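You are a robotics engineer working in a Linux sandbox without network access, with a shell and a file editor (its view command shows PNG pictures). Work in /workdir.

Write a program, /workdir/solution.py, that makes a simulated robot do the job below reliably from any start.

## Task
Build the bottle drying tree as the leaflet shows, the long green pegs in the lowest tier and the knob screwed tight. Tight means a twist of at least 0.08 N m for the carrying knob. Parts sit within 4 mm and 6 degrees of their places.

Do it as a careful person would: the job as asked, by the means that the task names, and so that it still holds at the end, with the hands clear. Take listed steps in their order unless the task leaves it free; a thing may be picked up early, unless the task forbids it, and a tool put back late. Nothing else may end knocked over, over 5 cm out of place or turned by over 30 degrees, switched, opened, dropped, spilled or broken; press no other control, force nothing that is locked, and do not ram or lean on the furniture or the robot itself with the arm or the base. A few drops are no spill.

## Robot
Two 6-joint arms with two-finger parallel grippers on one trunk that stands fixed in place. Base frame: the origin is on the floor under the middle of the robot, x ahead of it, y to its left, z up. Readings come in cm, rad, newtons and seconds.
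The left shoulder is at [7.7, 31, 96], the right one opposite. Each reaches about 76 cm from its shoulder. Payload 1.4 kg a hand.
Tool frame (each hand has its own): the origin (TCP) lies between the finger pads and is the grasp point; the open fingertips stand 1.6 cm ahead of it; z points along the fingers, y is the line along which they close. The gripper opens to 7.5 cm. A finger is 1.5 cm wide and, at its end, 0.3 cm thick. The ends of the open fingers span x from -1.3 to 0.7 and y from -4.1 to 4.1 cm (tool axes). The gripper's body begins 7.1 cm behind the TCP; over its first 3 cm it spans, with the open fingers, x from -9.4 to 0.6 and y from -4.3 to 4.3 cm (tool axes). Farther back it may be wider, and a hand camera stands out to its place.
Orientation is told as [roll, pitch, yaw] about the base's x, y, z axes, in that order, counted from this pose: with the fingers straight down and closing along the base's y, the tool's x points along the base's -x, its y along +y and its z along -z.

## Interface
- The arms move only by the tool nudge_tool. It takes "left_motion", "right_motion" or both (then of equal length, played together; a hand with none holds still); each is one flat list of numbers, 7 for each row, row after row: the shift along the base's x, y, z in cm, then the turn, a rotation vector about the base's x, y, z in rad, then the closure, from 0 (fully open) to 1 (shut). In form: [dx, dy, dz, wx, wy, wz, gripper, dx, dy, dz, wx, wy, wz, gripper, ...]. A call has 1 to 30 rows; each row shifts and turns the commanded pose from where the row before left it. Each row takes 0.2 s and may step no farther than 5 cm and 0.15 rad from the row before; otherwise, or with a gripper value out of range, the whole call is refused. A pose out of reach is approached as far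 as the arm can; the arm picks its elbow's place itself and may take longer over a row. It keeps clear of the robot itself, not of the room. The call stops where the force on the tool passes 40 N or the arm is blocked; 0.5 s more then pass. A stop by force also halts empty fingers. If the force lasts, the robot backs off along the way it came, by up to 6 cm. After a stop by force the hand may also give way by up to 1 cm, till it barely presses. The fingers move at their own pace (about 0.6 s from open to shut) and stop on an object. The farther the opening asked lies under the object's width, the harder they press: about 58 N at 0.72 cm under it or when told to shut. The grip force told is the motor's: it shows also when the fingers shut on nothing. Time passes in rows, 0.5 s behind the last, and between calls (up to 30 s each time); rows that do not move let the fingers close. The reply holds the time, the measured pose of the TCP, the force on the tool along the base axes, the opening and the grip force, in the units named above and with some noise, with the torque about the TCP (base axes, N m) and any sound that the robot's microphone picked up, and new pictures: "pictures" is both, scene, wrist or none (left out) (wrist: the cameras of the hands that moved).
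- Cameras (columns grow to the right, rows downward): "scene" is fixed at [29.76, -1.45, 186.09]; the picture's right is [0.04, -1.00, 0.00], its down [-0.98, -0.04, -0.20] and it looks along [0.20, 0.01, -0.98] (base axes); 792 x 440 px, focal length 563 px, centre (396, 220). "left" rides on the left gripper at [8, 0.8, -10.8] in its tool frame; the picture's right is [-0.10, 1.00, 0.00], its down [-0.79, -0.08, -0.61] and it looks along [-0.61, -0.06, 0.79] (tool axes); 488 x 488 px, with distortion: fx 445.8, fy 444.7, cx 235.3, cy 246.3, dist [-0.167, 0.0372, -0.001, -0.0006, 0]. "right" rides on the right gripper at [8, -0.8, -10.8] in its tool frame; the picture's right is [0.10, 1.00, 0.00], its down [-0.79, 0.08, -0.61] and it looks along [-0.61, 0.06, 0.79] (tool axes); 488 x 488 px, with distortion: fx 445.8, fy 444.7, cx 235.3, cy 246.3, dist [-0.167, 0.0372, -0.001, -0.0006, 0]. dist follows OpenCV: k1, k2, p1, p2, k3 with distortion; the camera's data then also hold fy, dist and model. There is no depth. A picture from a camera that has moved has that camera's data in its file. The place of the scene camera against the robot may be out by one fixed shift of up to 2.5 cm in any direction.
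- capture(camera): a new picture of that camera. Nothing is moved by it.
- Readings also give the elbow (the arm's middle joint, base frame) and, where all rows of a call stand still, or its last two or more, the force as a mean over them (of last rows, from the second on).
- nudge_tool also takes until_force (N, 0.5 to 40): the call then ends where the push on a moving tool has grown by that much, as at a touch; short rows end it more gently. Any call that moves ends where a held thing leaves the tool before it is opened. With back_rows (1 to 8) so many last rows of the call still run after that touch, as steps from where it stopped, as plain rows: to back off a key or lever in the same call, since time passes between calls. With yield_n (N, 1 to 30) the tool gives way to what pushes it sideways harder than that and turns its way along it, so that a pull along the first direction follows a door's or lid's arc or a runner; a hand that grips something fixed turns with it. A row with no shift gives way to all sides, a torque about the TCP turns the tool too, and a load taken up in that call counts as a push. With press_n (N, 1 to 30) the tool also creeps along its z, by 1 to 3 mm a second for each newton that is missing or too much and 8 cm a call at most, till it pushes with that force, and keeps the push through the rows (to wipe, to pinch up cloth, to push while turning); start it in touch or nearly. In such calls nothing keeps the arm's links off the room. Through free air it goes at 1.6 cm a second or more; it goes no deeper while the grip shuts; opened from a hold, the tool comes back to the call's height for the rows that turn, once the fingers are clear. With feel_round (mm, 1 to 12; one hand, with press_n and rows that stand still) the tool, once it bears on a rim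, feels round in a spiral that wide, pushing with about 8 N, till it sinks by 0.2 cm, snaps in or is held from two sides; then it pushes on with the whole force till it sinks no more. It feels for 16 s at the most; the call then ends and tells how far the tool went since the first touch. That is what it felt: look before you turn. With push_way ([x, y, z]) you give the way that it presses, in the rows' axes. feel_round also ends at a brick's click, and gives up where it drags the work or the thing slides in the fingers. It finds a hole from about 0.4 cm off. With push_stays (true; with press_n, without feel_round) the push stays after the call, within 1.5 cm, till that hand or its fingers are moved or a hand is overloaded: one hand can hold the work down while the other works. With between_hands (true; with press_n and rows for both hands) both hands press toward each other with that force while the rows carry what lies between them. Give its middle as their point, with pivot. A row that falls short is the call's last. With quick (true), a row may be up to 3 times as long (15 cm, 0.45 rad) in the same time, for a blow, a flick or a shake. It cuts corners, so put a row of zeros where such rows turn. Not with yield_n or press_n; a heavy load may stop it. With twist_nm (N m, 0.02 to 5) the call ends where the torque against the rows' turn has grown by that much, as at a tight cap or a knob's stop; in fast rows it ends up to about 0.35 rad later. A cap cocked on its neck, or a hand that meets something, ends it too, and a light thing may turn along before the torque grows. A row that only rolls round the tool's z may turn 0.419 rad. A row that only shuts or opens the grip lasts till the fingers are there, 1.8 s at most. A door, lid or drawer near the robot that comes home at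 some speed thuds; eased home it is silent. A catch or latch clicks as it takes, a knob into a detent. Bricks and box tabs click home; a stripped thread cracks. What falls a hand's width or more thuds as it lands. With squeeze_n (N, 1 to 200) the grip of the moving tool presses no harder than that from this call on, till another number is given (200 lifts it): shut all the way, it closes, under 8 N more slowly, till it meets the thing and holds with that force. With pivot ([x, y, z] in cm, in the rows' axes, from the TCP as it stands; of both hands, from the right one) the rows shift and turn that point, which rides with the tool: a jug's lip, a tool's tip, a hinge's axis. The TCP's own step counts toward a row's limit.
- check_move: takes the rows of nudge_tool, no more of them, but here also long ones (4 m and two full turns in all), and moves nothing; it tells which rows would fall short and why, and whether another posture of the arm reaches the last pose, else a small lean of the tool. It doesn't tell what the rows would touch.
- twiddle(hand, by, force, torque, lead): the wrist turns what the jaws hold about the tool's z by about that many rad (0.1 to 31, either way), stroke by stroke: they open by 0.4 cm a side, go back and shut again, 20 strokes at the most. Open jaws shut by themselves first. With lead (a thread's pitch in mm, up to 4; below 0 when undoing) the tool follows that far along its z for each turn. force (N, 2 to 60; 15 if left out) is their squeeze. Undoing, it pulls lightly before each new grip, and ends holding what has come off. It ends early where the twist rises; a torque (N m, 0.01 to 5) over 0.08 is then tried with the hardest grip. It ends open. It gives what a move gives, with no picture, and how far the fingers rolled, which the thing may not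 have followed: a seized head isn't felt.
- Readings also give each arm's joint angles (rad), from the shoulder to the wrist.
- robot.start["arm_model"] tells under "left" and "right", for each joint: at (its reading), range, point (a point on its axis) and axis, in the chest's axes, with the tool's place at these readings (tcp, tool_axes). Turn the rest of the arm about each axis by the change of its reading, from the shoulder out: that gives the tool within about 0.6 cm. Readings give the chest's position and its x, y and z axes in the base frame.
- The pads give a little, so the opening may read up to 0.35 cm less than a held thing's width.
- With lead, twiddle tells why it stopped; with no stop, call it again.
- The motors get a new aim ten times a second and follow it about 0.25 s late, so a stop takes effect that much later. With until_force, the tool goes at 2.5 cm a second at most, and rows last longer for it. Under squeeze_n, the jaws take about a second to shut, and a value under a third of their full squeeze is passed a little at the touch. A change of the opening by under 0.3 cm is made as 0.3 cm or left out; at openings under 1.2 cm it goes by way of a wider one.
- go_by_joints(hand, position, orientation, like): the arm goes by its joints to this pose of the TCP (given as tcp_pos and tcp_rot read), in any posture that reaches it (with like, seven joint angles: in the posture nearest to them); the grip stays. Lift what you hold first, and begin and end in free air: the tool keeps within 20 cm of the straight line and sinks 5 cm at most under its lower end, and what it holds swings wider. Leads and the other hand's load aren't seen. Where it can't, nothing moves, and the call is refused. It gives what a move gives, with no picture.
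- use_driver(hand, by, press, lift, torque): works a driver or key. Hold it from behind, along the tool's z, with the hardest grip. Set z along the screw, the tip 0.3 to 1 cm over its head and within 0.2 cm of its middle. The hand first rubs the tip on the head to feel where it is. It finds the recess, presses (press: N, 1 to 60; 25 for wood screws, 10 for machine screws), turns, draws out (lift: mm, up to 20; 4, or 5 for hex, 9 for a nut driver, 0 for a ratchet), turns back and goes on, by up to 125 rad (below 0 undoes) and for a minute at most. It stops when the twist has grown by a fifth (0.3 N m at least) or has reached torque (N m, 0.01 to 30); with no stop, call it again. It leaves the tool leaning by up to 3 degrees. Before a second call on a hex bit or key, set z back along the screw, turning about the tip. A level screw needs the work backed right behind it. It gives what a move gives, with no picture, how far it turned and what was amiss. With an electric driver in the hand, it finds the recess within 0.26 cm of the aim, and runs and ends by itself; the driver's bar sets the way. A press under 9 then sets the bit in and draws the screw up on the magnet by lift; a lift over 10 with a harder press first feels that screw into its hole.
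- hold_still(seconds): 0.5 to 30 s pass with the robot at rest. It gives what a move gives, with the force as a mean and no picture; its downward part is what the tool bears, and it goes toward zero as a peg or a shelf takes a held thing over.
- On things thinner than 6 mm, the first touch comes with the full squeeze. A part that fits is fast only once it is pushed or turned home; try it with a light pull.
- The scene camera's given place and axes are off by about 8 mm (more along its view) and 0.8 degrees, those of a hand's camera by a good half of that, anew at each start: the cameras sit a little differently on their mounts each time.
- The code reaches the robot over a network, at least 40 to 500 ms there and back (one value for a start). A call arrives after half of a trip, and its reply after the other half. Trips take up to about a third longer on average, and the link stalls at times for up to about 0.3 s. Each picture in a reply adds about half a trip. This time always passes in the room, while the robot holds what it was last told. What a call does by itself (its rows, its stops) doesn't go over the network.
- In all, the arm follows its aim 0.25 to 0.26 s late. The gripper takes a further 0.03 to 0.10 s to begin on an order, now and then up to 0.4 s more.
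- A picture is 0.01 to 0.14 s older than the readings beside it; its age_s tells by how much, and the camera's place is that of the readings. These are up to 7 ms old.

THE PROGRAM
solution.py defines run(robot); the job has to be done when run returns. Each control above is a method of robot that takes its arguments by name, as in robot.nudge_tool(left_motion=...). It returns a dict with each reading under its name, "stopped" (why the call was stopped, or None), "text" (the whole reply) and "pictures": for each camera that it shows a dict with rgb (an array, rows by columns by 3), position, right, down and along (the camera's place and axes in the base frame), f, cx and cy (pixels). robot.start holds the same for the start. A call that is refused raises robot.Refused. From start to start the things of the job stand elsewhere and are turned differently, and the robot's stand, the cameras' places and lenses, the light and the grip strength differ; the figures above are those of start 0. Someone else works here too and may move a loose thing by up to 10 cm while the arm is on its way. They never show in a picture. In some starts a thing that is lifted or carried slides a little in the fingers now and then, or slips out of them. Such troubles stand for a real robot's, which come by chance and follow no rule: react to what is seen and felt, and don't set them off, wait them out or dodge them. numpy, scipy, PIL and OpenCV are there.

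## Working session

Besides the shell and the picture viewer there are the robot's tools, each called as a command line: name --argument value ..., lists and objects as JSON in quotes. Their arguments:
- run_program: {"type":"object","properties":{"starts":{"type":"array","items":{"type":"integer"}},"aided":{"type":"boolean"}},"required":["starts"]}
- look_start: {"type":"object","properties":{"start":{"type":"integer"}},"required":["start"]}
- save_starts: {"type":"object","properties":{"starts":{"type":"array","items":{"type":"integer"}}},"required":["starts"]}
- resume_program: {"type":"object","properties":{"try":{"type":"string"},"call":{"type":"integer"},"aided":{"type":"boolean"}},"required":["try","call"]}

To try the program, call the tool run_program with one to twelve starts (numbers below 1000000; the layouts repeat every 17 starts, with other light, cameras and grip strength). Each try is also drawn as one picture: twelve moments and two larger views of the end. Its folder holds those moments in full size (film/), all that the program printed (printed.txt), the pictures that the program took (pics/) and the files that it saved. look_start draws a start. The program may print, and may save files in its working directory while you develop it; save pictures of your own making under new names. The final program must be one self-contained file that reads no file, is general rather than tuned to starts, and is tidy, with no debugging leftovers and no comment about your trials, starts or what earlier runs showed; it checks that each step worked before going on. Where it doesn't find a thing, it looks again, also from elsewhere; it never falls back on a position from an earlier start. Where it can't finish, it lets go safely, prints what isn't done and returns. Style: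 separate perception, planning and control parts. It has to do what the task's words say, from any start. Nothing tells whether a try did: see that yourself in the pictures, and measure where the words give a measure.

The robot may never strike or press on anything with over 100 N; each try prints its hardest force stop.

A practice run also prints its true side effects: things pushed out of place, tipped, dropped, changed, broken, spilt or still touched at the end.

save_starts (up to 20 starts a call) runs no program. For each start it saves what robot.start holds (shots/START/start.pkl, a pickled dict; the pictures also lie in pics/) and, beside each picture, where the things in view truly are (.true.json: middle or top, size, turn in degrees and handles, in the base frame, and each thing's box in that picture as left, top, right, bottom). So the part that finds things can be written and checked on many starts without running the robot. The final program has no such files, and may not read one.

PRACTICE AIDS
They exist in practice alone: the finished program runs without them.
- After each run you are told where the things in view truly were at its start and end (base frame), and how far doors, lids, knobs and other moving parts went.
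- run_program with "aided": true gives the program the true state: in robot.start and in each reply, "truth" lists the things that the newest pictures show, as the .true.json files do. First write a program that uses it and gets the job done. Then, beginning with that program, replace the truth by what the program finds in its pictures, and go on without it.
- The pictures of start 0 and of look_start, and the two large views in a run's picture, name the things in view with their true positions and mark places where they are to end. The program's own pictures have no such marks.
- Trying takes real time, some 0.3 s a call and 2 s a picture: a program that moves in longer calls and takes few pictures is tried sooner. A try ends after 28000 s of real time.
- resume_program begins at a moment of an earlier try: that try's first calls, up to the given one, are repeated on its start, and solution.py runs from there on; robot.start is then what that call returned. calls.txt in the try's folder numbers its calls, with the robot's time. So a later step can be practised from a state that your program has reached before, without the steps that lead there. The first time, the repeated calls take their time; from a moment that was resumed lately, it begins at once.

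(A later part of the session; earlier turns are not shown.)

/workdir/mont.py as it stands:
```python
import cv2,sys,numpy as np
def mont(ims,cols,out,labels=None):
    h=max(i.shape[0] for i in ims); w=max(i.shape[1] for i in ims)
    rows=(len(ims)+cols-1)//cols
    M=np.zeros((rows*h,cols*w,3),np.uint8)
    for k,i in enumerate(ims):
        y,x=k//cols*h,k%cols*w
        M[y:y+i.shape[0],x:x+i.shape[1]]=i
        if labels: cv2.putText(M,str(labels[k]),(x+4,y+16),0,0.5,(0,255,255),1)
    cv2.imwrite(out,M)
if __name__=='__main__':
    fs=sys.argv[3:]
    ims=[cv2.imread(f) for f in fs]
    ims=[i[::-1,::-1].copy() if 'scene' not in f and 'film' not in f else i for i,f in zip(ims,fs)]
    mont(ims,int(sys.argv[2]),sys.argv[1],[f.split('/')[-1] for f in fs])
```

```bash
cd /workdir && cat src/h_control.py && cat hooks.py && cat ov.py
```

```text
# =============================================================================
# Control 1: moving soft joints exactly, in spite of their friction
# =============================================================================

FULL_SQUEEZE = 200


class Trouble(Exception):
    """A step that did not work out."""


def eased(rows):
    """Shares of a way that takes about so many rows, gentle at both ends."""
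    shares = np.linspace(0, 1, int(1.15 * rows) + 3)[1:]
    return 0.5 * shares + 0.25 * (1 - np.cos(np.pi * shares))


class Friction:
    """How far the aim of each joint has to lead the joint for it to move: a bias, and a band to either side."""

    def __init__(self, chain):
        self.chain = chain
        self.state = np.zeros((6, 2))
        self.cov = np.tile(np.diag([0.005, 0.003]) ** 2, (6, 1, 1))

    def band(self, q):
        load = np.abs(self.chain.gravity(q))
        usual = np.array([5.0, 3.0, 3.0, 6.0, 10.0, 9.0]) + np.array([0.0, 1.1, 1.4, 4.0, 5.0, 0.0]) * load
        return np.maximum(usual * 1e-3 + self.state[:, 1], 0.001)

    def lead(self, q, ways):
        return self.state[:, 0] + ways * self.band(q)

    def learn(self, q, lead, ways, travel):
        """Takes in the leads at which the joints that were driven have come to rest."""
        self.cov += np.diag([0.003, 0.0015]) ** 2 * min(travel, 1.5)
        surprise = np.clip(lead - self.lead(q, ways), -0.012, 0.012)
        for k in np.flatnonzero(ways):
            row = np.array([1.0, ways[k]])
            gain = self.cov[k] @ row / (row @ self.cov[k] @ row + 0.003 ** 2)
            self.state[k] += gain * surprise[k]
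            self.cov[k] -= np.outer(gain, row @ self.cov[k])


class Hand:
    """Drives one arm along true postures."""

    ROW_SHIFT, ROW_TURN, CALL_ROWS = 4.5, 0.14, 30

    def __init__(self, rig, arm):
        self.rig, self.arm, self.side = rig, arm, arm.side
        self.aim = arm.chain.tool(arm.reading)
        self.friction = Friction(arm.chain)
        self.closure, self.squeeze, self.grips, self.unsure = 0.0, FULL_SQUEEZE, None, False

    def lead(self):
        return self.arm.chain.solve(self.aim) - self.arm.reading

    def play(self, aims, **options):
        """Sends the aim through the given poses."""
        rows, here = [], self.aim
        for aim in aims:
            step = gap(aim, here)
            count = int(max(np.linalg.norm(step[:3]) / self.ROW_SHIFT, np.linalg.norm(step[3:]) / self.ROW_TURN)) + 1
            rows += [step / count] * count
            here = aim
        for first in range(0, len(rows), self.CALL_ROWS):
            batch = rows[first:first + self.CALL_ROWS]
            motion = [float(value) for row in batch for value in (*row, self.closure)]
            reply = self.rig.call("nudge_tool", **{self.side + "_motion": motion}, **options)
            if reply["stopped"]:
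                self.aim, self.unsure = self.arm.chain.tool(self.arm.reading), True
                raise Trouble(f"the {self.side} arm was stopped: {reply['stopped']}")
            for row in batch:
                self.aim = stepped(self.aim, row)

    def follow(self, postures, free=True):
        """Goes through postures that lie a row apart. `free` says that nothing is touched, so friction can be learnt."""
        arm = self.arm
        start, here, lead, drive = arm.reading, arm.posture(), self.lead(), arm.drive
        aims, runs = [], np.zeros(6)
        for posture in postures:
            ways = np.sign(posture - here) * (np.abs(posture - here) > 2e-5)
            turning = np.abs(np.where(ways != 0, self.friction.lead(here, ways), lead) - lead) > 0.008
            if turning.any() and np.abs(posture - here) @ JOINT_REACH < 3.0:
                aims.append(arm.reading_for(here, drive) + np.where(turning, self.friction.lead(here, 0.8 * ways), lead))
            runs = np.where(ways * runs < 0, 0.0, runs) + posture - here
            drive = np.where(ways != 0, ways, drive)
            lead = np.where(ways != 0, self.friction.lead(posture, ways), lead)
            aims.append(arm.reading_for(posture, drive) + lead)
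            here = posture
        arm.drive = drive
        self.play(arm.chain.tool(np.array(aims + aims[-1:])))
        ways = np.sign(runs) * (np.abs(runs) > 0.015)
        if free and self.unsure:
            lead = np.where(ways != 0, self.friction.lead(arm.reading, ways), self.lead())
            self.aim, self.unsure = arm.chain.tool(arm.reading + lead), not ways.all()
        elif free:
            self.friction.learn(arm.reading, self.lead(), ways, np.linalg.norm(arm.reading - start))

    def travel(self, route, pace=4.0):
        """Goes straight in the joints from posture to posture."""
        postures, here = [], self.arm.posture()
        for there in route:
            shares = eased(np.linalg.norm((there - here) * JOINT_REACH) / pace)
            postures += [here + share * (there - here) for share in shares] + [there]
            here = there
        self.follow(postures[:-1])

    def glide(self, goal, pace=1.0, free=True):
        """Takes the tool straight to the goal."""
        start = self.arm.pose()
        step = gap(goal, start)
        shares = eased(max(np.linalg.norm(step[:3]), 15 * np.linalg.norm(step[3:])) / pace)
        self.follow(self.arm.solve(np.array([stepped(start, step * share) for share in shares])), free)

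    def run_up(self, start, goal):
        """Comes to the goal from a start close by, with every joint under way, which repeats better than a small step."""
        first, last = self.arm.solve(start), self.arm.solve(goal)
        more = np.sign(last - first) * np.maximum(self.friction.band(last) - np.abs(last - first), 0)
        left = np.array([1.0, 1.0, 1.0, 0.75, 0.52, 0.33, 0.18, 0.08, 0.02, 0.0])[:, None]
        self.follow(last + left * (first - last) - left ** 3 * more, free=False)

    def open_to(self, opening, squeeze=FULL_SQUEEZE):
        """Sets the fingers and returns the width at which they have come to rest."""
        self.closure = float(np.clip(1 - opening / FULL_OPENING, 0, 1))
        options = {"squeeze_n": squeeze} if opening == 0 and squeeze != self.squeeze else {}
        self.squeeze = options.get("squeeze_n", self.squeeze)
        self.play([self.aim] * 3, **options)
        return self.arm.opening

    def twist(self):
        """The torque about the upright that the tool bears, in N m."""
        return self.rig.reply[self.side + "_ft_torque"][2]


class Rig:
    """The robot's controls and cameras, with every reading passed on to the world."""

    def __init__(self, robot, world):
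        self.robot, self.world, self.reply = robot, world, robot.start
        self.hands = {side: Hand(self, arm) for side, arm in world.arms.items()}

    def call(self, control, **arguments):
        self.reply = getattr(self.robot, control)(**arguments)
        for arm in self.world.arms.values():
            arm.take(self.reply)
        return self.reply

    def sight(self, name):
        picture = self.robot.capture(camera=name)["pictures"][name]
        if name == "scene":
            return Sight(self.world, self.world.scene_camera, picture)
        self.world.arms[name].take_camera(picture)
        return Sight(self.world, self.world.arms[name].camera, picture)
# ---- development hooks (never part of the final program) ----
import pickle, json, os, time, sys
np.set_printoptions(precision=2, suppress=True, linewidth=170)
DEV = dict(calls=0, n=0, job=None, truth={}, verbose=1)
def _log(*a):
    with open('log.txt', 'a') as f: print(*a, file=f)
class Counted:
    def __init__(s, robot): s.r = robot; s.start = robot.start
    def __getattr__(s, name):
        f = getattr(s.r, name)
        def g(**kw):
            DEV['calls'] += 1
            r = f(**kw)
            if r.get('truth'):
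                DEV['truth'] = r['truth']
                if kw.get('camera') == 'scene':
                    with open('truth.txt', 'a') as f_: print(DEV['calls'], json.dumps(r['truth']), file=f_)
            if r.get('stopped'): _log('STOPPED', DEV['calls'], name, r['stopped'])
            if name != 'capture':
                extra = [l for l in r['text'].split('\n') if not l.startswith(('time_s', 'left', 'right', 'chest'))]
                if extra: _log('TEXT', DEV['calls'], name, extra)
            return r
        return g
def _name(p): return f"{p.kind.replace(' ','_')}{p.world.kit.index(p)}"
_measure = Sight.measure
def measure(self, part, spread=None):
    before = inv(self.camera.pose()) @ part.pose()
    ok = _measure(self, part, spread); f = self.fits[part]
    if f.share > 0:
        g = gap(f.frame, before)
        _log(f"   c{DEV['calls']} {_name(part):12s} {'ok ' if ok else 'BAD'} sh{f.share:.2f} q{f.quality:.2f} t{f.tint:.2f} s{f.surprise:.1f} mm{np.round(g[:3]*10,1)} deg{np.round(np.degrees(g[3:]),1)}")
        if not hasattr(self, 'marks'):
            self.marks = []; self.name = f"ov/{DEV['calls']:03d}"; os.makedirs('ov', exist_ok=True)
            cv2.imwrite(self.name + '.jpg', self.view.rgb[:, :, ::-1], [cv2.IMWRITE_JPEG_QUALITY, 92])
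        self.marks.append((_name(part), ok, f.outline.at(f.frame)[0] if len(f.outline.points) else np.zeros((0, 2))))
        pickle.dump(self.marks, open(self.name + '.pkl', 'wb'))
    return ok
Sight.measure = measure
_lose = Body.lose
def lose(self):
    _log('LOSE', DEV['calls'], _name(self), self.pose()[:3, 3]); _lose(self)
Body.lose = lose
_adopt = Sight.adopt
def adopt(self, part, frame, turning):
    _log('ADOPT', DEV['calls'], _name(part), frame[:3, 3], round(np.degrees(heading(frame)))); _adopt(self, part, frame, turning)
Sight.adopt = adopt
def report(job):
    w = job.world
    for a in w.arms.values():
        sd = np.sqrt(np.diag(w.cov))[a.slot]
        _log(a.side, 'off', 1000 * a.errors[:6], 'sd', 1000 * sd[:6], '\n   lash', 1000 * a.errors[12:18], 'flex', 1000 * a.errors[18:21], 'base', a.errors[21:24], 'cam', gap(a.camera.local, a.mount) * [1, 1, 1, 1000, 1000, 1000])
    for p in w.parts:
        if p.kind not in ('green', 'white'): _log(_name(p), p.pose()[:3, 3], round(np.degrees(heading(p.pose())), 1))
    _log('table', w.table.local[2, 3])
def checkpoint(job, tag):
    robot, job.rig.robot = job.rig.robot, None
    reply, job.rig.reply = job.rig.reply, None
    class P(pickle.Pickler):
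        def reducer_override(s, o):
            if isinstance(o, type) and globals().get(o.__name__) is o and o.__module__ == __name__: return eval, (f"__import__('builtins').CLASSES['{o.__name__}']",)
            return NotImplemented
    os.makedirs('ck', exist_ok=True)
    P(open(f"ck/{DEV['calls']}.pkl", 'wb')).dump(job); job.rig.robot, job.rig.reply = robot, reply
    _log(f"== CHECKPOINT {DEV['calls']} {tag} t={reply['time_s'] if reply else 0} cpu={time.process_time():.0f}")
def restore(path, robot=None):
    import builtins
    builtins.CLASSES = globals()
    job = pickle.load(open(path, 'rb')); job.rig.robot = robot
    DEV['calls'] = int(os.path.basename(path)[:-4]); return job
import sys,pickle,cv2,numpy as np
from mont import mont
def one(run,c,k=1,only=None,marks=True):
    im=cv2.imread(f'{run}/ov/{c:03d}.jpg'); M=pickle.load(open(f'{run}/ov/{c:03d}.pkl','rb')); hand=im.shape[0]==im.shape[1]
    im=(255*(im/255.)**0.75).astype(np.uint8); im=cv2.resize(im,None,fx=k,fy=k,interpolation=cv2.INTER_CUBIC); U=[]
    for n,ok,uv in M:
        if only and any(o in n for o in only): U.append(uv)
        for p in uv if marks else (): cv2.circle(im,tuple((((p+0.5)*k-0.5)*16).astype(int)),10 if k<2 else 14,(0,255,0) if ok else (255,128,0),-1,cv2.LINE_AA,4)
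    if U:
        U=np.vstack(U); a=np.maximum((U.min(0)-15)*k,0).astype(int); b=((U.max(0)+15)*k).astype(int); im=im[a[1]:b[1],a[0]:b[0]]
    return im[::-1,::-1].copy() if hand else im
if __name__=='__main__':
    import glob
    run=glob.glob('runs/'+sys.argv[1]+'*')[0]; k=float(sys.argv[2]); only=[a for a in sys.argv[3:] if not a.isdigit() and a!='-']; cs=[int(a) for a in sys.argv[3:] if a.isdigit()]
    ims=[one(run,c,k,only,'-' not in sys.argv) for c in cs]; mont(ims,max(1,min(len(ims),1650//max(i.shape[1] for i in ims))),'v/a.png',cs)
```

```bash
cd /workdir && cat src/a_geometry.py src/b_parts.py src/c_arm.py
```

```text
import collections
import contextlib

import cv2
import numpy as np
from scipy.sparse.csgraph import dijkstra
from scipy.spatial.transform import Rotation

# =============================================================================
# Geometry (lengths in cm, angles in rad, poses as 4 x 4 matrices)
# =============================================================================

EX, EY, EZ = np.eye(3)
QUARTER = np.pi / 2


def unit(v):
    v = np.asarray(v, float)
    return v / np.maximum(np.linalg.norm(v, axis=-1, keepdims=True), 1e-12)


def cross(a, b):
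    a, b = np.asarray(a), np.asarray(b)
    return np.stack([a[..., 1] * b[..., 2] - a[..., 2] * b[..., 1],
                     a[..., 2] * b[..., 0] - a[..., 0] * b[..., 2],
                     a[..., 0] * b[..., 1] - a[..., 1] * b[..., 0]], -1)


def skew(v):
    return np.array([[0.0, -v[2], v[1]], [v[2], 0.0, -v[0]], [-v[1], v[0], 0.0]])


def rot(vector):
    """Rotation matrix of a rotation vector."""
    return cv2.Rodrigues(np.asarray(vector, float).reshape(3, 1))[0]


def rotvec(matrix):
    return Rotation.from_matrix(matrix).as_rotvec()


def pose(rotation=np.eye(3), place=(0.0, 0.0, 0.0)):
    out = np.eye(4)
    out[:3, :3], out[:3, 3] = rotation, place
    return out


def turns(axis, angles):
    """Rotation matrices about one of the base axes."""
    angles = np.asarray(angles, float)
    i, j = (axis + 1) % 3, (axis + 2) % 3
    out = np.zeros(angles.shape + (3, 3))
    out[..., axis, axis] = 1
    out[..., i, i] = out[..., j, j] = np.cos(angles)
    out[..., j, i], out[..., i, j] = np.sin(angles), -np.sin(angles)
    return out


def poses(rotations, places):
    out = np.zeros(np.broadcast_shapes(np.shape(rotations)[:-2], np.shape(places)[:-1]) + (4, 4))
    out[..., :3, :3], out[..., :3, 3], out[..., 3, 3] = rotations, places, 1
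    return out


def shift(*vector):
    return pose(place=np.ravel(vector))


def spin(vector):
    return pose(rot(vector))


def inv(frame):
    return pose(frame[:3, :3].T, -frame[:3, :3].T @ frame[:3, 3])


def carry(frame, points):
    return np.asarray(points, float) @ frame[:3, :3].T + frame[:3, 3]


def stepped(frame, step):
    """The frame shifted by step[:3] and turned about its origin by step[3:], in its parent's axes."""
    return pose(rot(step[3:]) @ frame[:3, :3], frame[:3, 3] + step[:3])


def gap(target, frame):
    """The step that takes frame to target."""
    return np.r_[target[:3, 3] - frame[:3, 3], rotvec(target[:3, :3] @ frame[:3, :3].T)]


def lever(arm):
    """Turns a step about one point into the same step about a point that lies `arm` from it."""
    out = np.eye(6)
    out[:3, 3:] = -skew(arm)
    return out


def both(rotation):
    """Turns the shift and the turn of a step alike."""
    return np.kron(np.eye(2), rotation)


def orthonormal(matrix):
    u, _, vt = np.linalg.svd(matrix)
    return u @ vt


def aligning(a, b):
    """The least rotation that turns direction a into direction b."""
    axis = cross(a, b)
    return rot(unit(axis) * np.arctan2(np.linalg.norm(axis), np.dot(a, b)))


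def wrap(angle, period=2 * np.pi):
    return (angle + period / 2) % period - period / 2


def heading(frame):
    return float(np.arctan2(frame[1, 0] - frame[0, 1], frame[0, 0] + frame[1, 1]))


def upright(x, y, z, yaw):
    return pose(rot(EZ * yaw), (x, y, z))


def spins(period, count):
    """Poses evenly turned about z."""
    return poses(turns(2, np.arange(count) * period / count), np.zeros(3))


# =============================================================================
# Shapes: solids for hiding and clearance, edges for the cameras
# =============================================================================

class Solids:
    """Boxes, and cylinders along their own z. A bore below zero marks a box."""

    def __init__(self, frames=(), halves=(), bores=()):
        self.frames = np.reshape(frames, (-1, 4, 4))
        self.halves = np.reshape(halves, (-1, 3))
        self.bores = np.reshape(bores, -1)

    def __add__(self, other):
        return Solids(np.r_[self.frames, other.frames], np.r_[self.halves, other.halves], np.r_[self.bores, other.bores])

    def moved(self, frame):
        return Solids(frame @ self.frames, self.halves, self.bores)

    def clearance(self, centres, radii, enough=4.0):
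        """The gap between each ball and the nearest solid, counted up to `enough`."""
        points = centres.reshape(-1, 3)
        radii = np.broadcast_to(radii, centres.shape[:-1]).ravel()
        gaps = np.full(len(points), float(enough))
        lows, highs = (points - (radii + enough)[:, None]).T.copy(), (points + (radii + enough)[:, None]).T.copy()
        for frame, half, bore in zip(self.frames, self.halves, self.bores):
            span = np.abs(frame[:3, :3]) @ half
            near = np.flatnonzero(lows[2] < frame[2, 3] + span[2])
            for k in range(3):
                near = near[(lows[k, near] < frame[k, 3] + span[k]) & (highs[k, near] > frame[k, 3] - span[k])]
            local = (points[near] - frame[:3, 3]) @ frame[:3, :3]
            over = np.abs(local) - half
            if bore >= 0:
                radial = np.hypot(local[:, 0], local[:, 1])
                over = np.c_[np.maximum(radial - half[0], bore - radial if bore else -np.inf), over[:, 2]]
            distance = np.linalg.norm(np.maximum(over, 0), axis=1) + np.minimum(over.max(1), 0)
            gaps[near] = np.minimum(gaps[near], distance - radii[near])
        return gaps.reshape(centres.shape[:-1])

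    def hide(self, points, eye, slack=0.04):
        """For each point, whether a solid lies between it and the eye."""
        axes, origins = self.frames[:, :3, :3], self.frames[:, None, :3, 3]
        start = (points - origins) @ axes
        ray = (eye - points) @ axes
        ray = np.where(np.abs(ray) < 1e-9, 1e-9, ray)
        half = self.halves[:, None] - slack
        near, far = (-half - start) / ray, (half - start) / ray
        enter = np.maximum(np.minimum(near, far).max(2), 0)
        leave = np.minimum(np.maximum(near, far).min(2), 1)
        a, b, c = ((u[..., :2] * v[..., :2]).sum(2) for u, v in ((ray, ray), (start, ray), (start, start)))
        root = np.sqrt(np.maximum(b * b - a * (c - half[..., 0] ** 2), 0))
        bore = self.bores[:, None]
        enter = np.where(bore >= 0, np.maximum(enter, (-b - root) / a), enter)
        leave = np.where(bore >= 0, np.minimum(leave, (-b + root) / a), leave)
        widest = np.maximum(*(a * t * t + 2 * b * t + c for t in (enter, leave)))
        return ((enter < leave) & ((bore <= 0) | (widest > (bore + slack) ** 2))).any(0)


def block(middle, half, rotation=np.eye(3)):
    return Solids(pose(rotation, middle), half, -1.0)


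def rod(a, b, radius, bore=0.0):
    a, b = np.array(a, float), np.array(b, float)
    axis = unit(b - a)
    return Solids(pose(aligning(EZ, axis * (1 if axis[2] >= 0 else -1)), (a + b) / 2),
                  (radius, radius, np.linalg.norm(b - a) / 2), bore)


class Shape:
    """A part in its own frame, standing on z = 0."""

    def __init__(self, colour, girth, spacing=0.35):
        self.colour, self.girth, self.spacing = colour, girth, spacing
        self.solids = Solids()
        self.points, self.tangents, self.core = np.zeros((3, 0, 3))
        self.flanks = []

    def _edge(self, points, tangents):
        self.points = np.r_[self.points, points]
        self.tangents = np.r_[self.tangents, np.broadcast_to(tangents, points.shape)]

    def _along(self, a, b):
        count = max(2, round(np.linalg.norm(b - a) / self.spacing))
        return a + ((np.arange(count) + 0.5) / count)[:, None] * (b - a)

    def bar(self, a, b):
        self._edge(self._along(a, b), unit(b - a))

    def ring(self, centre, radius, axis=EZ):
        count = int(np.clip(2 * np.pi * radius / self.spacing, 14, 110))
        angles = np.arange(count) * 2 * np.pi / count
        spokes = np.c_[np.cos(angles), np.sin(angles), np.zeros(count)] @ aligning(EZ, axis).T
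        self._edge(centre + radius * spokes, cross(axis, spokes))

    def flank(self, a, b, radius):
        self.flanks.append((a, b, radius))
        self.core = np.r_[self.core, self._along(a, b)[1::2]]

    def square(self, frame, half_x, half_y, low, high=None):
        """The edges of a rectangle at one height, or of the block between two heights."""
        corners = np.array([[1, 1], [-1, 1], [-1, -1], [1, -1]]) * [half_x, half_y]
        for here, there in zip(corners, np.roll(corners, 1, 0)):
            for z in (low,) if high is None else (low, high):
                self.bar(*carry(frame, [[*here, z], [*there, z]]))
            if high is not None:
                self.bar(*carry(frame, [[*here, low], [*here, high]]))

    def outline(self, eye):
        """Points on the edges, and the edges' directions, as seen from the eye."""
        points, tangents = [self.points], [self.tangents]
        for a, b, radius in self.flanks:
            axis = unit(b - a)
            toward = eye - a - axis * np.dot(eye - a, axis)
            lean = radius / max(np.linalg.norm(toward), radius)
            for sign in (1, -1):
                out = radius * (lean * unit(toward) + sign * np.sqrt(1 - lean * lean) * cross(axis, unit(toward)))
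                points.append(self._along(a, b) + out)
                tangents.append(np.broadcast_to(axis, points[-1].shape))
        return np.vstack(points), np.vstack(tangents)


# =============================================================================
# The parts of the kit
# =============================================================================

DISH_RADIUS, DISH_RIM, DISH_FLOOR, DISH_BOSS = 12.2, 2.83, 0.72, 3.5
COLUMN_RADIUS, COLUMN_HEIGHT = 1.9, 7.5
PLUG_HALF, PLUG_HEIGHT, PLUG_CHAMFER = 1.0, 2.0, 0.24
STUD_RADIUS, STUD_HEIGHT = 0.54, 1.4
SOCKET_TILT, SOCKET_MOUTH, SOCKET_DEPTH = np.radians(40), (4.29, 0.0, 3.59), 2.4
SOCKET_OUTER, SOCKET_INNER = 0.95, 0.615
PEG_RADIUS, PEG_LENGTHS = 0.6, {"green": 13.0, "white": 9.5}
RACK_HALF, RACK_HEIGHT, RACK_FLOOR = (7.0, 4.6), 3.2, 0.8
KNOB_RADIUS, KNOB_HEIGHT, KNOB_CHAMFER, KNOB_STEM, KNOB_STEM_RADIUS = 2.17, 3.4, 0.3, 1.6, 1.2

MOUTHS = [spin(EZ * k * QUARTER) @ pose(rot(EY * SOCKET_TILT), SOCKET_MOUTH) for k in range(4)]


def add_plug(shape, frame):
    shoulder, top = PLUG_HEIGHT - PLUG_CHAMFER, PLUG_HALF - PLUG_CHAMFER
    shape.solids += block(EZ * shoulder / 2, (PLUG_HALF, PLUG_HALF, shoulder / 2)).moved(frame)
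    shape.solids += block(EZ * PLUG_HEIGHT / 2, (top, top, PLUG_HEIGHT / 2)).moved(frame)
    shape.square(frame, PLUG_HALF, PLUG_HALF, 0.0, shoulder)
    shape.square(frame, top, top, PLUG_HEIGHT)
    return shape


def add_stud(shape, frame):
    foot, top = carry(frame, [0 * EZ, STUD_HEIGHT * EZ])
    shape.solids += rod(foot, top, STUD_RADIUS)
    shape.flank(foot, top, STUD_RADIUS)
    shape.ring(top, STUD_RADIUS)
    shape.ring(foot, STUD_RADIUS)
    return shape


def dish_shape():
    shape = Shape("red", 2 * DISH_RADIUS)
    shape.solids += rod(0 * EZ, DISH_FLOOR * EZ, 11.65) + rod(DISH_FLOOR * EZ, 1.8 * EZ, 11.75, 11.4)
    shape.solids += rod(1.8 * EZ, DISH_RIM * EZ, 12.05, 11.8) + rod(0 * EZ, DISH_BOSS * EZ, 2.065)
    for height, radius in ((DISH_RIM, DISH_RADIUS), (DISH_RIM, 11.84), (DISH_FLOOR, 11.256), (0.0, 11.65),
                           (DISH_FLOOR, 3.4), (1.8, 2.065), (DISH_BOSS, 2.065)):
        shape.ring(height * EZ, radius)
    shape.flank(1.8 * EZ, DISH_BOSS * EZ, 2.065)
    shape.core = turns(2, np.arange(24) * np.pi / 12) @ [11.0, 0.0, 2.0]
    return shape


def tier_shape():
    shape = Shape("red", 8.0)
    shape.solids += rod(0 * EZ, COLUMN_HEIGHT * EZ, COLUMN_RADIUS)
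    shape.flank(0 * EZ, COLUMN_HEIGHT * EZ, COLUMN_RADIUS)
    for height in (0.0, COLUMN_HEIGHT):
        shape.ring(height * EZ, COLUMN_RADIUS)
    for mouth in MOUTHS:
        end, axis = mouth[:3, 3], mouth[:3, 2]
        shape.solids += rod(end - 3.7 * axis, end, SOCKET_OUTER)
        shape.flank(end - 3.4 * axis, end - 0.1 * axis, SOCKET_OUTER)
        shape.ring(end, SOCKET_OUTER, axis)
        shape.ring(end, SOCKET_INNER, axis)
    return shape


def peg_shape(colour):
    shape, length = Shape(colour, 2 * PEG_RADIUS, 0.25), PEG_LENGTHS[colour]
    shape.solids += rod(0.1 * EZ, (length - 0.1) * EZ, PEG_RADIUS)
    shape.flank(0.15 * EZ, (length - 0.15) * EZ, PEG_RADIUS)
    for height in (0.07, length - 0.07):
        shape.ring(height * EZ, PEG_RADIUS - 0.03)
    return shape


def rack_shape():
    shape = Shape("wood", 2 * RACK_HALF[1])
    shape.solids += block(EZ * RACK_HEIGHT / 2, (*RACK_HALF, RACK_HEIGHT / 2))
    shape.square(np.eye(4), *RACK_HALF, 0.0, RACK_HEIGHT)
    shape.core = np.array([(x, y, RACK_HEIGHT) for x in (-6.3, -2.3, 2.3, 6.3) for y in (-4.0, 0.0, 4.0)])
    return shape


def knob_shape():
    shape = Shape("black", 2 * KNOB_RADIUS, 0.25)
    low, high, face = KNOB_STEM + KNOB_CHAMFER, KNOB_HEIGHT - KNOB_CHAMFER, KNOB_RADIUS - KNOB_CHAMFER - 0.03
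    shape.solids += rod(0 * EZ, KNOB_STEM * EZ, KNOB_STEM_RADIUS) + rod(low * EZ, high * EZ, KNOB_RADIUS)
    shape.solids += rod(KNOB_STEM * EZ, KNOB_HEIGHT * EZ, face)
    shape.flank(0 * EZ, KNOB_STEM * EZ, KNOB_STEM_RADIUS)
    shape.flank(low * EZ, high * EZ, KNOB_RADIUS)
    for height, radius in ((0.0, KNOB_STEM_RADIUS), (KNOB_STEM, face), (low, KNOB_RADIUS), (high, KNOB_RADIUS),
                           (KNOB_HEIGHT, face)):
        shape.ring(height * EZ, radius)
    return shape


DISH_SEAT = shift(EZ * DISH_BOSS)
TIER_SEAT = upright(0.0, 0.0, COLUMN_HEIGHT, np.pi / 4)
PEG_SEATS = [mouth @ shift(-EZ * SOCKET_DEPTH) for mouth in MOUTHS]
RACK_SEATS = [shift(x, y, RACK_FLOOR) for x in (-4.6, 0.0, 4.6) for y in (-2.4, 2.4)]
SHAPES = {"bare dish": dish_shape(), "dish": add_plug(dish_shape(), DISH_SEAT),
          "bare tier": tier_shape(), "tier": add_plug(tier_shape(), TIER_SEAT),
          "top tier": add_stud(tier_shape(), TIER_SEAT),
          "plug": add_plug(Shape("red", 2.0, 0.2), np.eye(4)), "stud": add_stud(Shape("red", 1.0, 0.2), np.eye(4)),
          "peg": peg_shape("green"), "green": peg_shape("green"), "white": peg_shape("white"),
          "rack": rack_shape(), "knob": knob_shape()}


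# =============================================================================
# The arm's kinematics
# =============================================================================

SIDES = ("left", "right")
REAL_JOINTS = [0, 1, 3, 4, 5, 6]
FINGERS_DOWN = np.diag([-1.0, 1.0, -1.0])
SHOULDER_OUT, UPPER_ARM, FOREARM, WRIST_DROP = 2.0, 26.4, np.array([24.5, 0.0, 6.0]), 7.4
TCP_FROM_WRIST = np.array([4.4, 0.0, 16.63])
FULL_OPENING = 7.5


class Chain:
    """One arm as its maker describes it. All methods also take stacks of postures."""

    def __init__(self, start, side):
        model = start["arm_model"][side]
        first, second = np.array(model["point"][:2])
        self.root = np.array(start["chest position"]) + [first[0], first[1], second[2]]
        self.sense = np.sign(model["axis"][0][2])
        self.low, self.high = np.array(model["range"])[REAL_JOINTS].T

    def links(self, q):
        """The frames of the six links; the last is the tool's."""
        q = np.moveaxis(np.asarray(q, float), -1, 0)
        turret = turns(2, self.sense * q[0])
        upper = turret @ turns(1, q[1])
        fore = turret @ turns(1, q[1] + q[2] - QUARTER)
        bracket = turret @ turns(1, q[1] + q[2] + q[3] - np.pi)
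        swivel = bracket @ turns(0, -self.sense * (q[4] - QUARTER))
        tool = swivel @ turns(2, -self.sense * q[5]) @ FINGERS_DOWN
        shoulder = self.root + turret[..., 0] * SHOULDER_OUT
        elbow = shoulder + upper[..., 2] * UPPER_ARM
        knuckle = elbow + fore @ FOREARM
        wrist = knuckle - bracket[..., 2] * WRIST_DROP
        return [poses(turret, self.root), poses(upper, shoulder), poses(fore, elbow), poses(bracket, knuckle),
                poses(swivel, wrist), poses(tool, wrist + tool @ TCP_FROM_WRIST)]

    def tool(self, q):
        return self.links(q)[5]

    def axes(self, q):
        """Points on the joints' axes, their directions, and the link frames, for one posture."""
        links = self.links(q)
        points = np.array([links[k][:3, 3] for k in (0, 1, 2, 3, 4, 4)])
        across = links[0][:3, 1]
        return points, np.array([self.sense * EZ, across, across, across, -self.sense * links[3][:3, 0],
                                 self.sense * links[5][:3, 2]]), links

    def jacobian(self, q):
        points, axes, links = self.axes(q)
        return np.vstack([cross(axes, links[5][:3, 3] - points).T, axes.T])

    def gravity(self, q):
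        """The torque in N m that the arm's weight puts on each joint."""
        points, axes, links = self.axes(q)
        centres = np.array([points[0], points[1:3].mean(0), points[2:4].mean(0), points[3:5].mean(0), points[4],
                            carry(links[5], (-4.0, 0.0, -9.0))])
        weights = np.array([0.0, 1.3, 0.9, 0.45, 0.35, 0.75])[:, None] * [0.0, 0.0, -0.0981]
        return np.array([cross(centres[k:] - points[k], weights[k:]).sum(0) @ axes[k] for k in range(6)])

    def solve(self, tool):
        """The posture for a tool pose; one that is out of reach comes out with a straight elbow."""
        wrist = tool[..., :3, 3] - tool[..., :3, :3] @ TCP_FROM_WRIST - self.root
        azimuth = np.arctan2(wrist[..., 1], wrist[..., 0])
        m = turns(2, -azimuth) @ tool[..., :3, :3] @ FINGERS_DOWN
        pitch = np.arctan2(m[..., 0, 2], m[..., 2, 2])
        lean, roll = -np.arcsin(np.clip(m[..., 1, 2], -1, 1)), np.arctan2(m[..., 1, 0], m[..., 1, 1])
        out = np.hypot(wrist[..., 0], wrist[..., 1]) - SHOULDER_OUT + WRIST_DROP * np.sin(pitch)
        up = wrist[..., 2] + WRIST_DROP * np.cos(pitch)
        length = np.linalg.norm(FOREARM)
        bend = np.arccos(np.clip((out ** 2 + up ** 2 - UPPER_ARM ** 2 - length ** 2) / (2 * UPPER_ARM * length), -1, 1))
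        shoulder = np.arctan2(out, up) - np.arctan2(length * np.sin(bend), UPPER_ARM + length * np.cos(bend))
        elbow = bend + np.arctan2(FOREARM[2], FOREARM[0])
        return np.stack([self.sense * azimuth, shoulder, elbow, wrap(pitch + np.pi - shoulder - elbow),
                         QUARTER - self.sense * lean, -self.sense * roll], -1)


def finger_balls():
    """Balls (x, y, z, radius) that fill the finger on the tool's +y side, its pad lying in y = 0."""
    balls = []
    for z, back, thickness in ((1.4, -0.9, 0.4), (0.5, -1.7, 0.55), (-0.5, -2.8, 0.8), (-1.6, -4.0, 1.25),
                               (-2.8, -5.4, 1.8), (-4.2, -7.6, 2.4), (-5.6, -9.4, 2.7)):
        radius = thickness / 2
        count = int(np.ceil((0.6 - back - thickness) / max(0.9, 1.2 * radius))) + 1
        balls += [(x, radius, z, radius) for x in np.linspace(0.6 - radius, back + radius, count)]
    return np.array(balls)


def ball_row(a, b, radius, count):
    return np.c_[np.linspace(a, b, count), np.full(count, radius)]


FINGER_BALLS = finger_balls()
PALM_BALLS = np.vstack([ball_row((x, -2.9, -7.2), (x, 2.9, -7.2), 1.7, 4) for x in (-8.0, -5.6, -3.2, -0.8)]
                       + [ball_row((-4.4, 0, -10.5), (-4.4, 0, -18.0), 3.1, 4),
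                          ball_row((-1.0, 0, -12.3), (6.8, 0, -12.3), 0.9, 7)])
LINK_BALLS = {1: ball_row((0, 0, 8.0), (0, 0, UPPER_ARM), 4.2, 5),
              2: np.r_[ball_row((3.0, 0, 5.0), FOREARM, 3.8, 6)],
              3: ball_row((4.5, 0, -WRIST_DROP), (8.0, 0, -WRIST_DROP), 3.4, 2)}
FINGER_SOLIDS = (block((-0.35, 0.25, 0.6), (1.1, 0.35, 1.1)) + block((-1.1, 0.55, -1.0), (1.8, 0.65, 1.0))
                 + block((-2.4, 1.0, -3.0), (3.1, 1.1, 1.1)) + block((-4.4, 1.35, -5.4), (5.1, 1.45, 1.4)))
PALM_SOLIDS = (block((-4.4, 0, -7.2), (5.1, 4.4, 1.7)) + rod((-4.4, 0, -8.5), (-4.4, 0, -20.0), 3.1)
               + block((3.0, 0, -12.6), (4.6, 0.9, 0.6)))
LINK_SOLIDS = {1: rod((0, 0, -4.0), (0, 0, UPPER_ARM + 4), 4.2), 2: rod((0, 0, 5.0), FOREARM + 3.5 * EX, 3.8),
               3: rod((3.0, 0, -WRIST_DROP), (10.0, 0, -WRIST_DROP), 3.4)}
MIRROR = spin(EX * np.pi) @ np.diag([1.0, 1.0, -1.0, 1.0])
```

```bash
cd /workdir && cat src/d_world.py src/f_stock.py
```

```text
# =============================================================================
# Perception 1: what is known of the world, kept by a Kalman filter
# =============================================================================

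TABLE_HEIGHT, UNKNOWN_FROM = 74.0, 70.0


def spread_of(across, height, tilt, yaw):
    """The variances of a pose in its parent's axes."""
    return np.diag(np.square([across, across, height, tilt, tilt, yaw]))


class Body:
    """A rigid thing whose pose is known, up to some error, relative to its parent."""

    def __init__(self, world, kind, parent, local, spread):
        self.world, self.kind = world, kind
        self.slot = world.enrol(self, 6)
        self.attach(parent, local, spread)

    @property
    def shape(self):
        return SHAPES[self.kind]

    def attach(self, parent, local, spread):
        self.parent, self.local = parent, local
        cov = self.world.cov
        cov[self.slot], cov[:, self.slot] = 0.0, 0.0
        cov[self.slot, self.slot] = spread

    def lose(self):
        """Gives up where the body is; its last pose stays as a hint."""
        self.attach(None, self.pose(), 0.0)

    @property
    def placed(self):
        return self is self.world.table or isinstance(self.parent, Arm) or (self.parent is not None and self.parent.placed)

    @contextlib.contextmanager
    def supposed(self, local):
        """Lets the body stand elsewhere for a while, to try how that would be."""
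        true, self.local = self.local, local
        try:
            yield
        finally:
            self.local = true

    def loosen(self, spread, pivot=(0.0, 0.0, 0.0)):
        """Allows for an unseen move about a point of the body."""
        arm = lever(-self.local[:3, :3] @ pivot)
        self.world.cov[self.slot, self.slot] += arm @ spread @ arm.T

    def correct(self, step):
        self.local = stepped(self.local, step)

    def pose(self):
        return self.local if self.parent is None else self.parent.pose() @ self.local

    def sensitivity(self):
        """How the pose in the base frame follows from the errors that the filter keeps."""
        out, axes = np.zeros((6, len(self.world.cov))), np.eye(3)
        if self.parent is not None:
            axes = self.parent.pose()[:3, :3]
            out = lever(axes @ self.local[:3, 3]) @ self.parent.sensitivity()
        out[:, self.slot] = both(axes)
        return out

    def rests_on(self, other):
        return self is other or (isinstance(self.parent, Body) and self.parent.rests_on(other))

    def solids(self):
        return self.shape.solids.moved(self.pose())


class Arm:
    """An arm as it truly is: its readings, and the errors that set the links off from them."""

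    OFFSET, DRIFT, LASH, FLEX, BASE = slice(0, 6), slice(6, 12), slice(12, 18), slice(18, 21), slice(21, 27)
    DRIFT_SIZE = np.array([1.5, 2.0, 2.5, 3.0, 3.0, 3.0]) * 1e-3
    DRIFT_RANGE = 0.8

    def __init__(self, world, start, side):
        self.world, self.side, self.chain = world, side, Chain(start, side)
        self.slot = world.enrol(self, 27)
        self.errors = np.zeros(27)
        self.errors[self.FLEX] = [0.001, 0.0015, 0.003]
        sigmas = np.r_[0.02, 0.02, 0.02, 0.07, 0.03, 0.04, self.DRIFT_SIZE, np.full(6, 1e-3), 1e-3, 1.5e-3, 2e-3,
                       2.0, 2.0, 2.0, 0.005, 0.005, 0.002]
        world.cov[self.slot, self.slot] = np.diag(sigmas ** 2)
        self.reading, self.drive, self.opening = None, np.zeros(6), FULL_OPENING
        self.take(start)
        self.mount = inv(self.chain.tool(self.reading)) @ camera_pose(start["pictures"][side])
        self.camera = Body(world, "camera", self, self.mount, spread_of(0.4, 0.5, 0.008, 0.008))
        world.fuse(self.sensitivity(), np.diag([1.5 ** -2] * 3 + [0.0] * 3), np.zeros(6))

    def take(self, reply):
        """Takes in new readings; the finely told place of the tool sharpens the rounded joint angles."""
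        q = np.array(reply[self.side + "_joint angles"], float)[REAL_JOINTS]
        told = pose(Rotation.from_euler("xyz", reply[self.side + "_tcp_rot"]).as_matrix() @ FINGERS_DOWN,
                    reply[self.side + "_tcp_pos"])
        weights = np.array([0.04] * 3 + [0.7] * 3)
        rows = weights[:, None] * self.chain.jacobian(q)
        q += np.linalg.solve(rows.T @ rows + np.eye(6), rows.T @ (weights * gap(told, self.chain.tool(q))))
        self.opening = reply[self.side + "_grip_width"]
        self._moved_to(q)

    def take_camera(self, picture):
        """Takes in the readings that the place of the hand's camera stands for."""
        self._moved_to(self.chain.solve(camera_pose(picture) @ inv(self.mount)))

    def _moved_to(self, q):
        if self.reading is not None and np.linalg.norm(q - self.reading) > 0.003:
            self._fade(np.exp(-np.linalg.norm(q - self.reading) / self.DRIFT_RANGE))
        self.reading, self.terms = q, self.error_terms(q, self.drive)

    def _fade(self, kept):
        index = np.arange(self.slot.start, self.slot.stop)[self.DRIFT]
        cov = self.world.cov
        self.errors[self.DRIFT] *= kept
        cov[index] *= kept
        cov[:, index] *= kept
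        cov[index, index] += (1 - kept ** 2) * self.DRIFT_SIZE ** 2

    def error_terms(self, q, drive):
        return np.c_[np.eye(6), np.eye(6), np.diag(drive), np.diag(self.chain.gravity(q))[:, 1:4]]

    def correct(self, step):
        self.errors += step

    def base(self):
        return stepped(shift(self.chain.root), self.errors[self.BASE]) @ shift(-self.chain.root)

    def posture(self):
        return self.reading + self.terms @ self.errors[:21]

    def reading_for(self, posture, drive):
        return posture - self.error_terms(posture, drive) @ self.errors[:21]

    def solve(self, tool):
        return self.chain.solve(inv(self.base()) @ tool)

    def tool(self, posture):
        return self.base() @ self.chain.tool(posture)

    def pose(self):
        return self.tool(self.posture())

    def jacobian(self, posture):
        return both(self.base()[:3, :3]) @ self.chain.jacobian(posture)

    def sensitivity(self):
        out = np.zeros((6, len(self.world.cov)))
        out[:, self.slot] = np.c_[self.jacobian(self.posture()) @ self.terms,
                                  lever(self.pose()[:3, 3] - self.chain.root)]
        return out

    def hand_solids(self, opening):
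        finger = FINGER_SOLIDS.moved(shift(EY * opening / 2))
        return finger + finger.moved(MIRROR) + PALM_SOLIDS

    def solids(self, with_camera=True):
        links = self.base() @ np.array(self.chain.links(self.posture()))
        solids = self.hand_solids(self.opening).moved(links[5])
        for link, shape in LINK_SOLIDS.items():
            solids += shape.moved(links[link])
        return solids + block(-1.5 * EZ, (1.4, 1.4, 1.4)).moved(self.camera.pose()) if with_camera else solids


def camera_pose(picture):
    return pose(orthonormal(np.c_[picture["right"], picture["down"], picture["along"]]), picture["position"])


class World:
    """The arms, the cameras and the parts, with one covariance for all their errors."""

    def __init__(self, start):
        self.members, self.cov, self.kit = [], np.zeros((0, 0)), []
        self.arms = {side: Arm(self, start, side) for side in SIDES}
        self.scene_camera = Body(self, "camera", None, camera_pose(start["pictures"]["scene"]),
                                 spread_of(1.5, 1.8, 0.012, 0.012))
        self.table = Body(self, "table", None, shift(EZ * TABLE_HEIGHT), spread_of(0.0, 0.7, 0.0005, 0.0))
        self.dish = self.add("bare dish")
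        for kind in ("rack", "rack", "bare tier", "bare tier", "bare tier", "knob"):
            part = self.add(kind)
            for hole in RACK_SEATS if kind == "rack" else ():
                self.add("peg").attach(part, hole, spread_of(0.04, 0.02, 0.01, 0.0))

    def enrol(self, member, size):
        self.members.append(member)
        self.cov = np.pad(self.cov, (0, size))
        return slice(len(self.cov) - size, len(self.cov))

    def add(self, kind):
        self.kit.append(Body(self, kind, None, np.eye(4), 0.0))
        return self.kit[-1]

    @property
    def parts(self):
        """The parts whose places are known."""
        return [part for part in self.kit if part.placed]

    def lost(self):
        return [part for part in self.kit if part.parent is None]

    def of_kind(self, *kinds):
        return [part for part in self.parts if part.kind in kinds]

    def on(self, holder):
        return [part for part in self.kit if part.parent is holder]

    def under(self, part):
        """What a part rests on, from the table up."""
        return self.under(part.parent) + [part.parent] if part.parent in self.kit else []

    def held_by(self, arm):
        return next(iter(self.on(arm)), None)

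    def furniture(self):
        """The table, the robot's trunk, and the room that other things may take: beyond the kit, or where it isn't known."""
        beyond = max([part.local[0, 3] for part in self.on(self.table)], default=UNKNOWN_FROM) + 8.0
        solids = block((70.0, 0.0, -2.0), (45.0, 110.0, 2.0)) + block((-8.0, 0.0, 0.0), (20.0, 24.0, 19.0))
        solids += block((max(beyond, UNKNOWN_FROM) + 20.0, 0.0, 0.0), (20.0, 110.0, 28.0))
        if any(part.kind in ("bare tier", "peg") for part in self.kit):
            solids += block((68.0, 0.0, 7.0), (36.0, 60.0, 7.0))
        return solids.moved(self.table.pose())

    def solids(self, without=()):
        return sum((part.solids() for part in self.parts if part not in without), Solids())

    def relation(self, frame, body):
        """The body's pose in another's frame, how it follows from the filter's errors, and its variances."""
        here, there = frame.pose(), body.pose()
        rows = both(here[:3, :3].T) @ (body.sensitivity() - lever(there[:3, 3] - here[:3, 3]) @ frame.sensitivity())
        return inv(here) @ there, rows, rows @ self.cov @ rows.T

    def fuse(self, rows, information, pull):
        """Takes in a measurement of rows @ errors, given as its information and information times value."""
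        shared = self.cov @ rows.T
        gain = shared @ np.linalg.inv(np.eye(len(rows)) + information @ rows @ shared)
        step = gain @ pull
        self.cov -= gain @ information @ shared.T
        self.cov = (self.cov + self.cov.T) / 2
        for member in self.members:
            member.correct(step[member.slot])


# =============================================================================
# Perception 3: taking stock of the kit
# =============================================================================

STANCES = {"bare dish": spins(0, 1), "dish": spins(0, 1), "rack": spins(np.pi, 15), "knob": spins(0, 1),
           "bare tier": spins(QUARTER, 6), "tier": spins(QUARTER, 6), "top tier": spins(QUARTER, 6)}
PLUG_TURNS = np.arange(30) * QUARTER / 30


class Stock:
    """Finds the parts, and gathers from close views what tells them apart."""

    def __init__(self, world):
        self.world, self.evidence = world, {}

    def check(self, sight):
        """Measures what stands on the table, and gives up the places of things that are no longer there."""
        for part in sorted(self.world.on(self.world.table), key=lambda part: -part.shape.girth):
            sight.measure(part)
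            if sight.misses(part):
                part.lose()

    def gather(self, sight):
        """Searches a picture for the parts whose places are not known."""
        world = self.world
        for part in world.lost():
            if part.kind == "dish" and not world.on(part):
                part.kind = "bare dish"
                del self.evidence[part]
            stances, last = STANCES.get(part.kind), part.local
            found = sight.search(part.shape, stances) if stances is not None else []
            if not found:
                continue
            frame = found[0][1]
            if part.kind == "dish" or (part.kind == "rack" and abs(wrap(heading(frame) - heading(last))) > QUARTER):
                frame = frame @ spin(EZ * (heading(last) if part.kind == "dish" else np.pi))
            sight.adopt(part, frame, len(stances) > 1)
            if part.kind == "dish":
                sight.find_turn(part, world.on(part)[0], np.arange(-6, 6) * QUARTER / 12)

    def note(self, sight):
        """Adds up the signs of the plug's turn on the dish, of plug or stud on a tier, and of the pegs' colours."""
        for part, fit in sight.fits.items():
            weight = min(1.0, 30 / np.linalg.norm(fit.frame[:3, 3])) ** 2
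            if fit.sound and part.kind == "bare dish":
                self._add(part, weight * sight.agreements(part, "plug", [DISH_SEAT @ spin(EZ * a) for a in PLUG_TURNS]))
            elif fit.sound and part.kind == "bare tier":
                self._add(part, weight * np.r_[[sight.agreements(part, kind, [TIER_SEAT])[0] for kind in ("stud", "plug")]])
            elif fit.sound and part.kind == "knob":
                self._add(part, weight)
            elif fit.sound and part.kind == "rack":
                for peg in self.world.on(part):
                    points = carry(fit.frame @ peg.local, SHAPES["green"].core[6:])
                    if sight.view.shows(points).all():
                        green = sight.view.sample(sight.view.colour("green"), sight.view.project(points)).mean()
                        self._add(peg, np.array([green, 1.0]))

    def _add(self, part, signs):
        self.evidence[part] = self.evidence.get(part, 0) + signs

    def unclear(self):
        """The things on the table that still need a close look."""
        unseen = [part for part in self.world.of_kind("bare dish", "bare tier", "peg", "knob") if part not in self.evidence]
        return [part for part in self.world.on(self.world.table) if any(each.rests_on(part) for each in unseen)]

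    def conclude(self):
        world, evidence = self.world, self.evidence
        for dish in world.of_kind("bare dish"):
            dish.kind, dish.local = "dish", dish.local @ spin(EZ * wrap(PLUG_TURNS[evidence[dish].argmax()], QUARTER))
            dish.loosen(spread_of(0.0, 0.0, 0.0, 0.05))
        tiers = sorted(world.of_kind("bare tier"), key=lambda tier: evidence[tier][0] / (evidence[tier].sum() + 1e-9))
        for tier, kind in zip(tiers, ("tier", "tier", "top tier")):
            tier.kind = kind
        pegs = sorted(world.of_kind("peg"), key=lambda peg: -evidence[peg][0] / evidence[peg][1])
        for rank, peg in enumerate(pegs):
            peg.kind = "green" if rank < 4 else "white"
```

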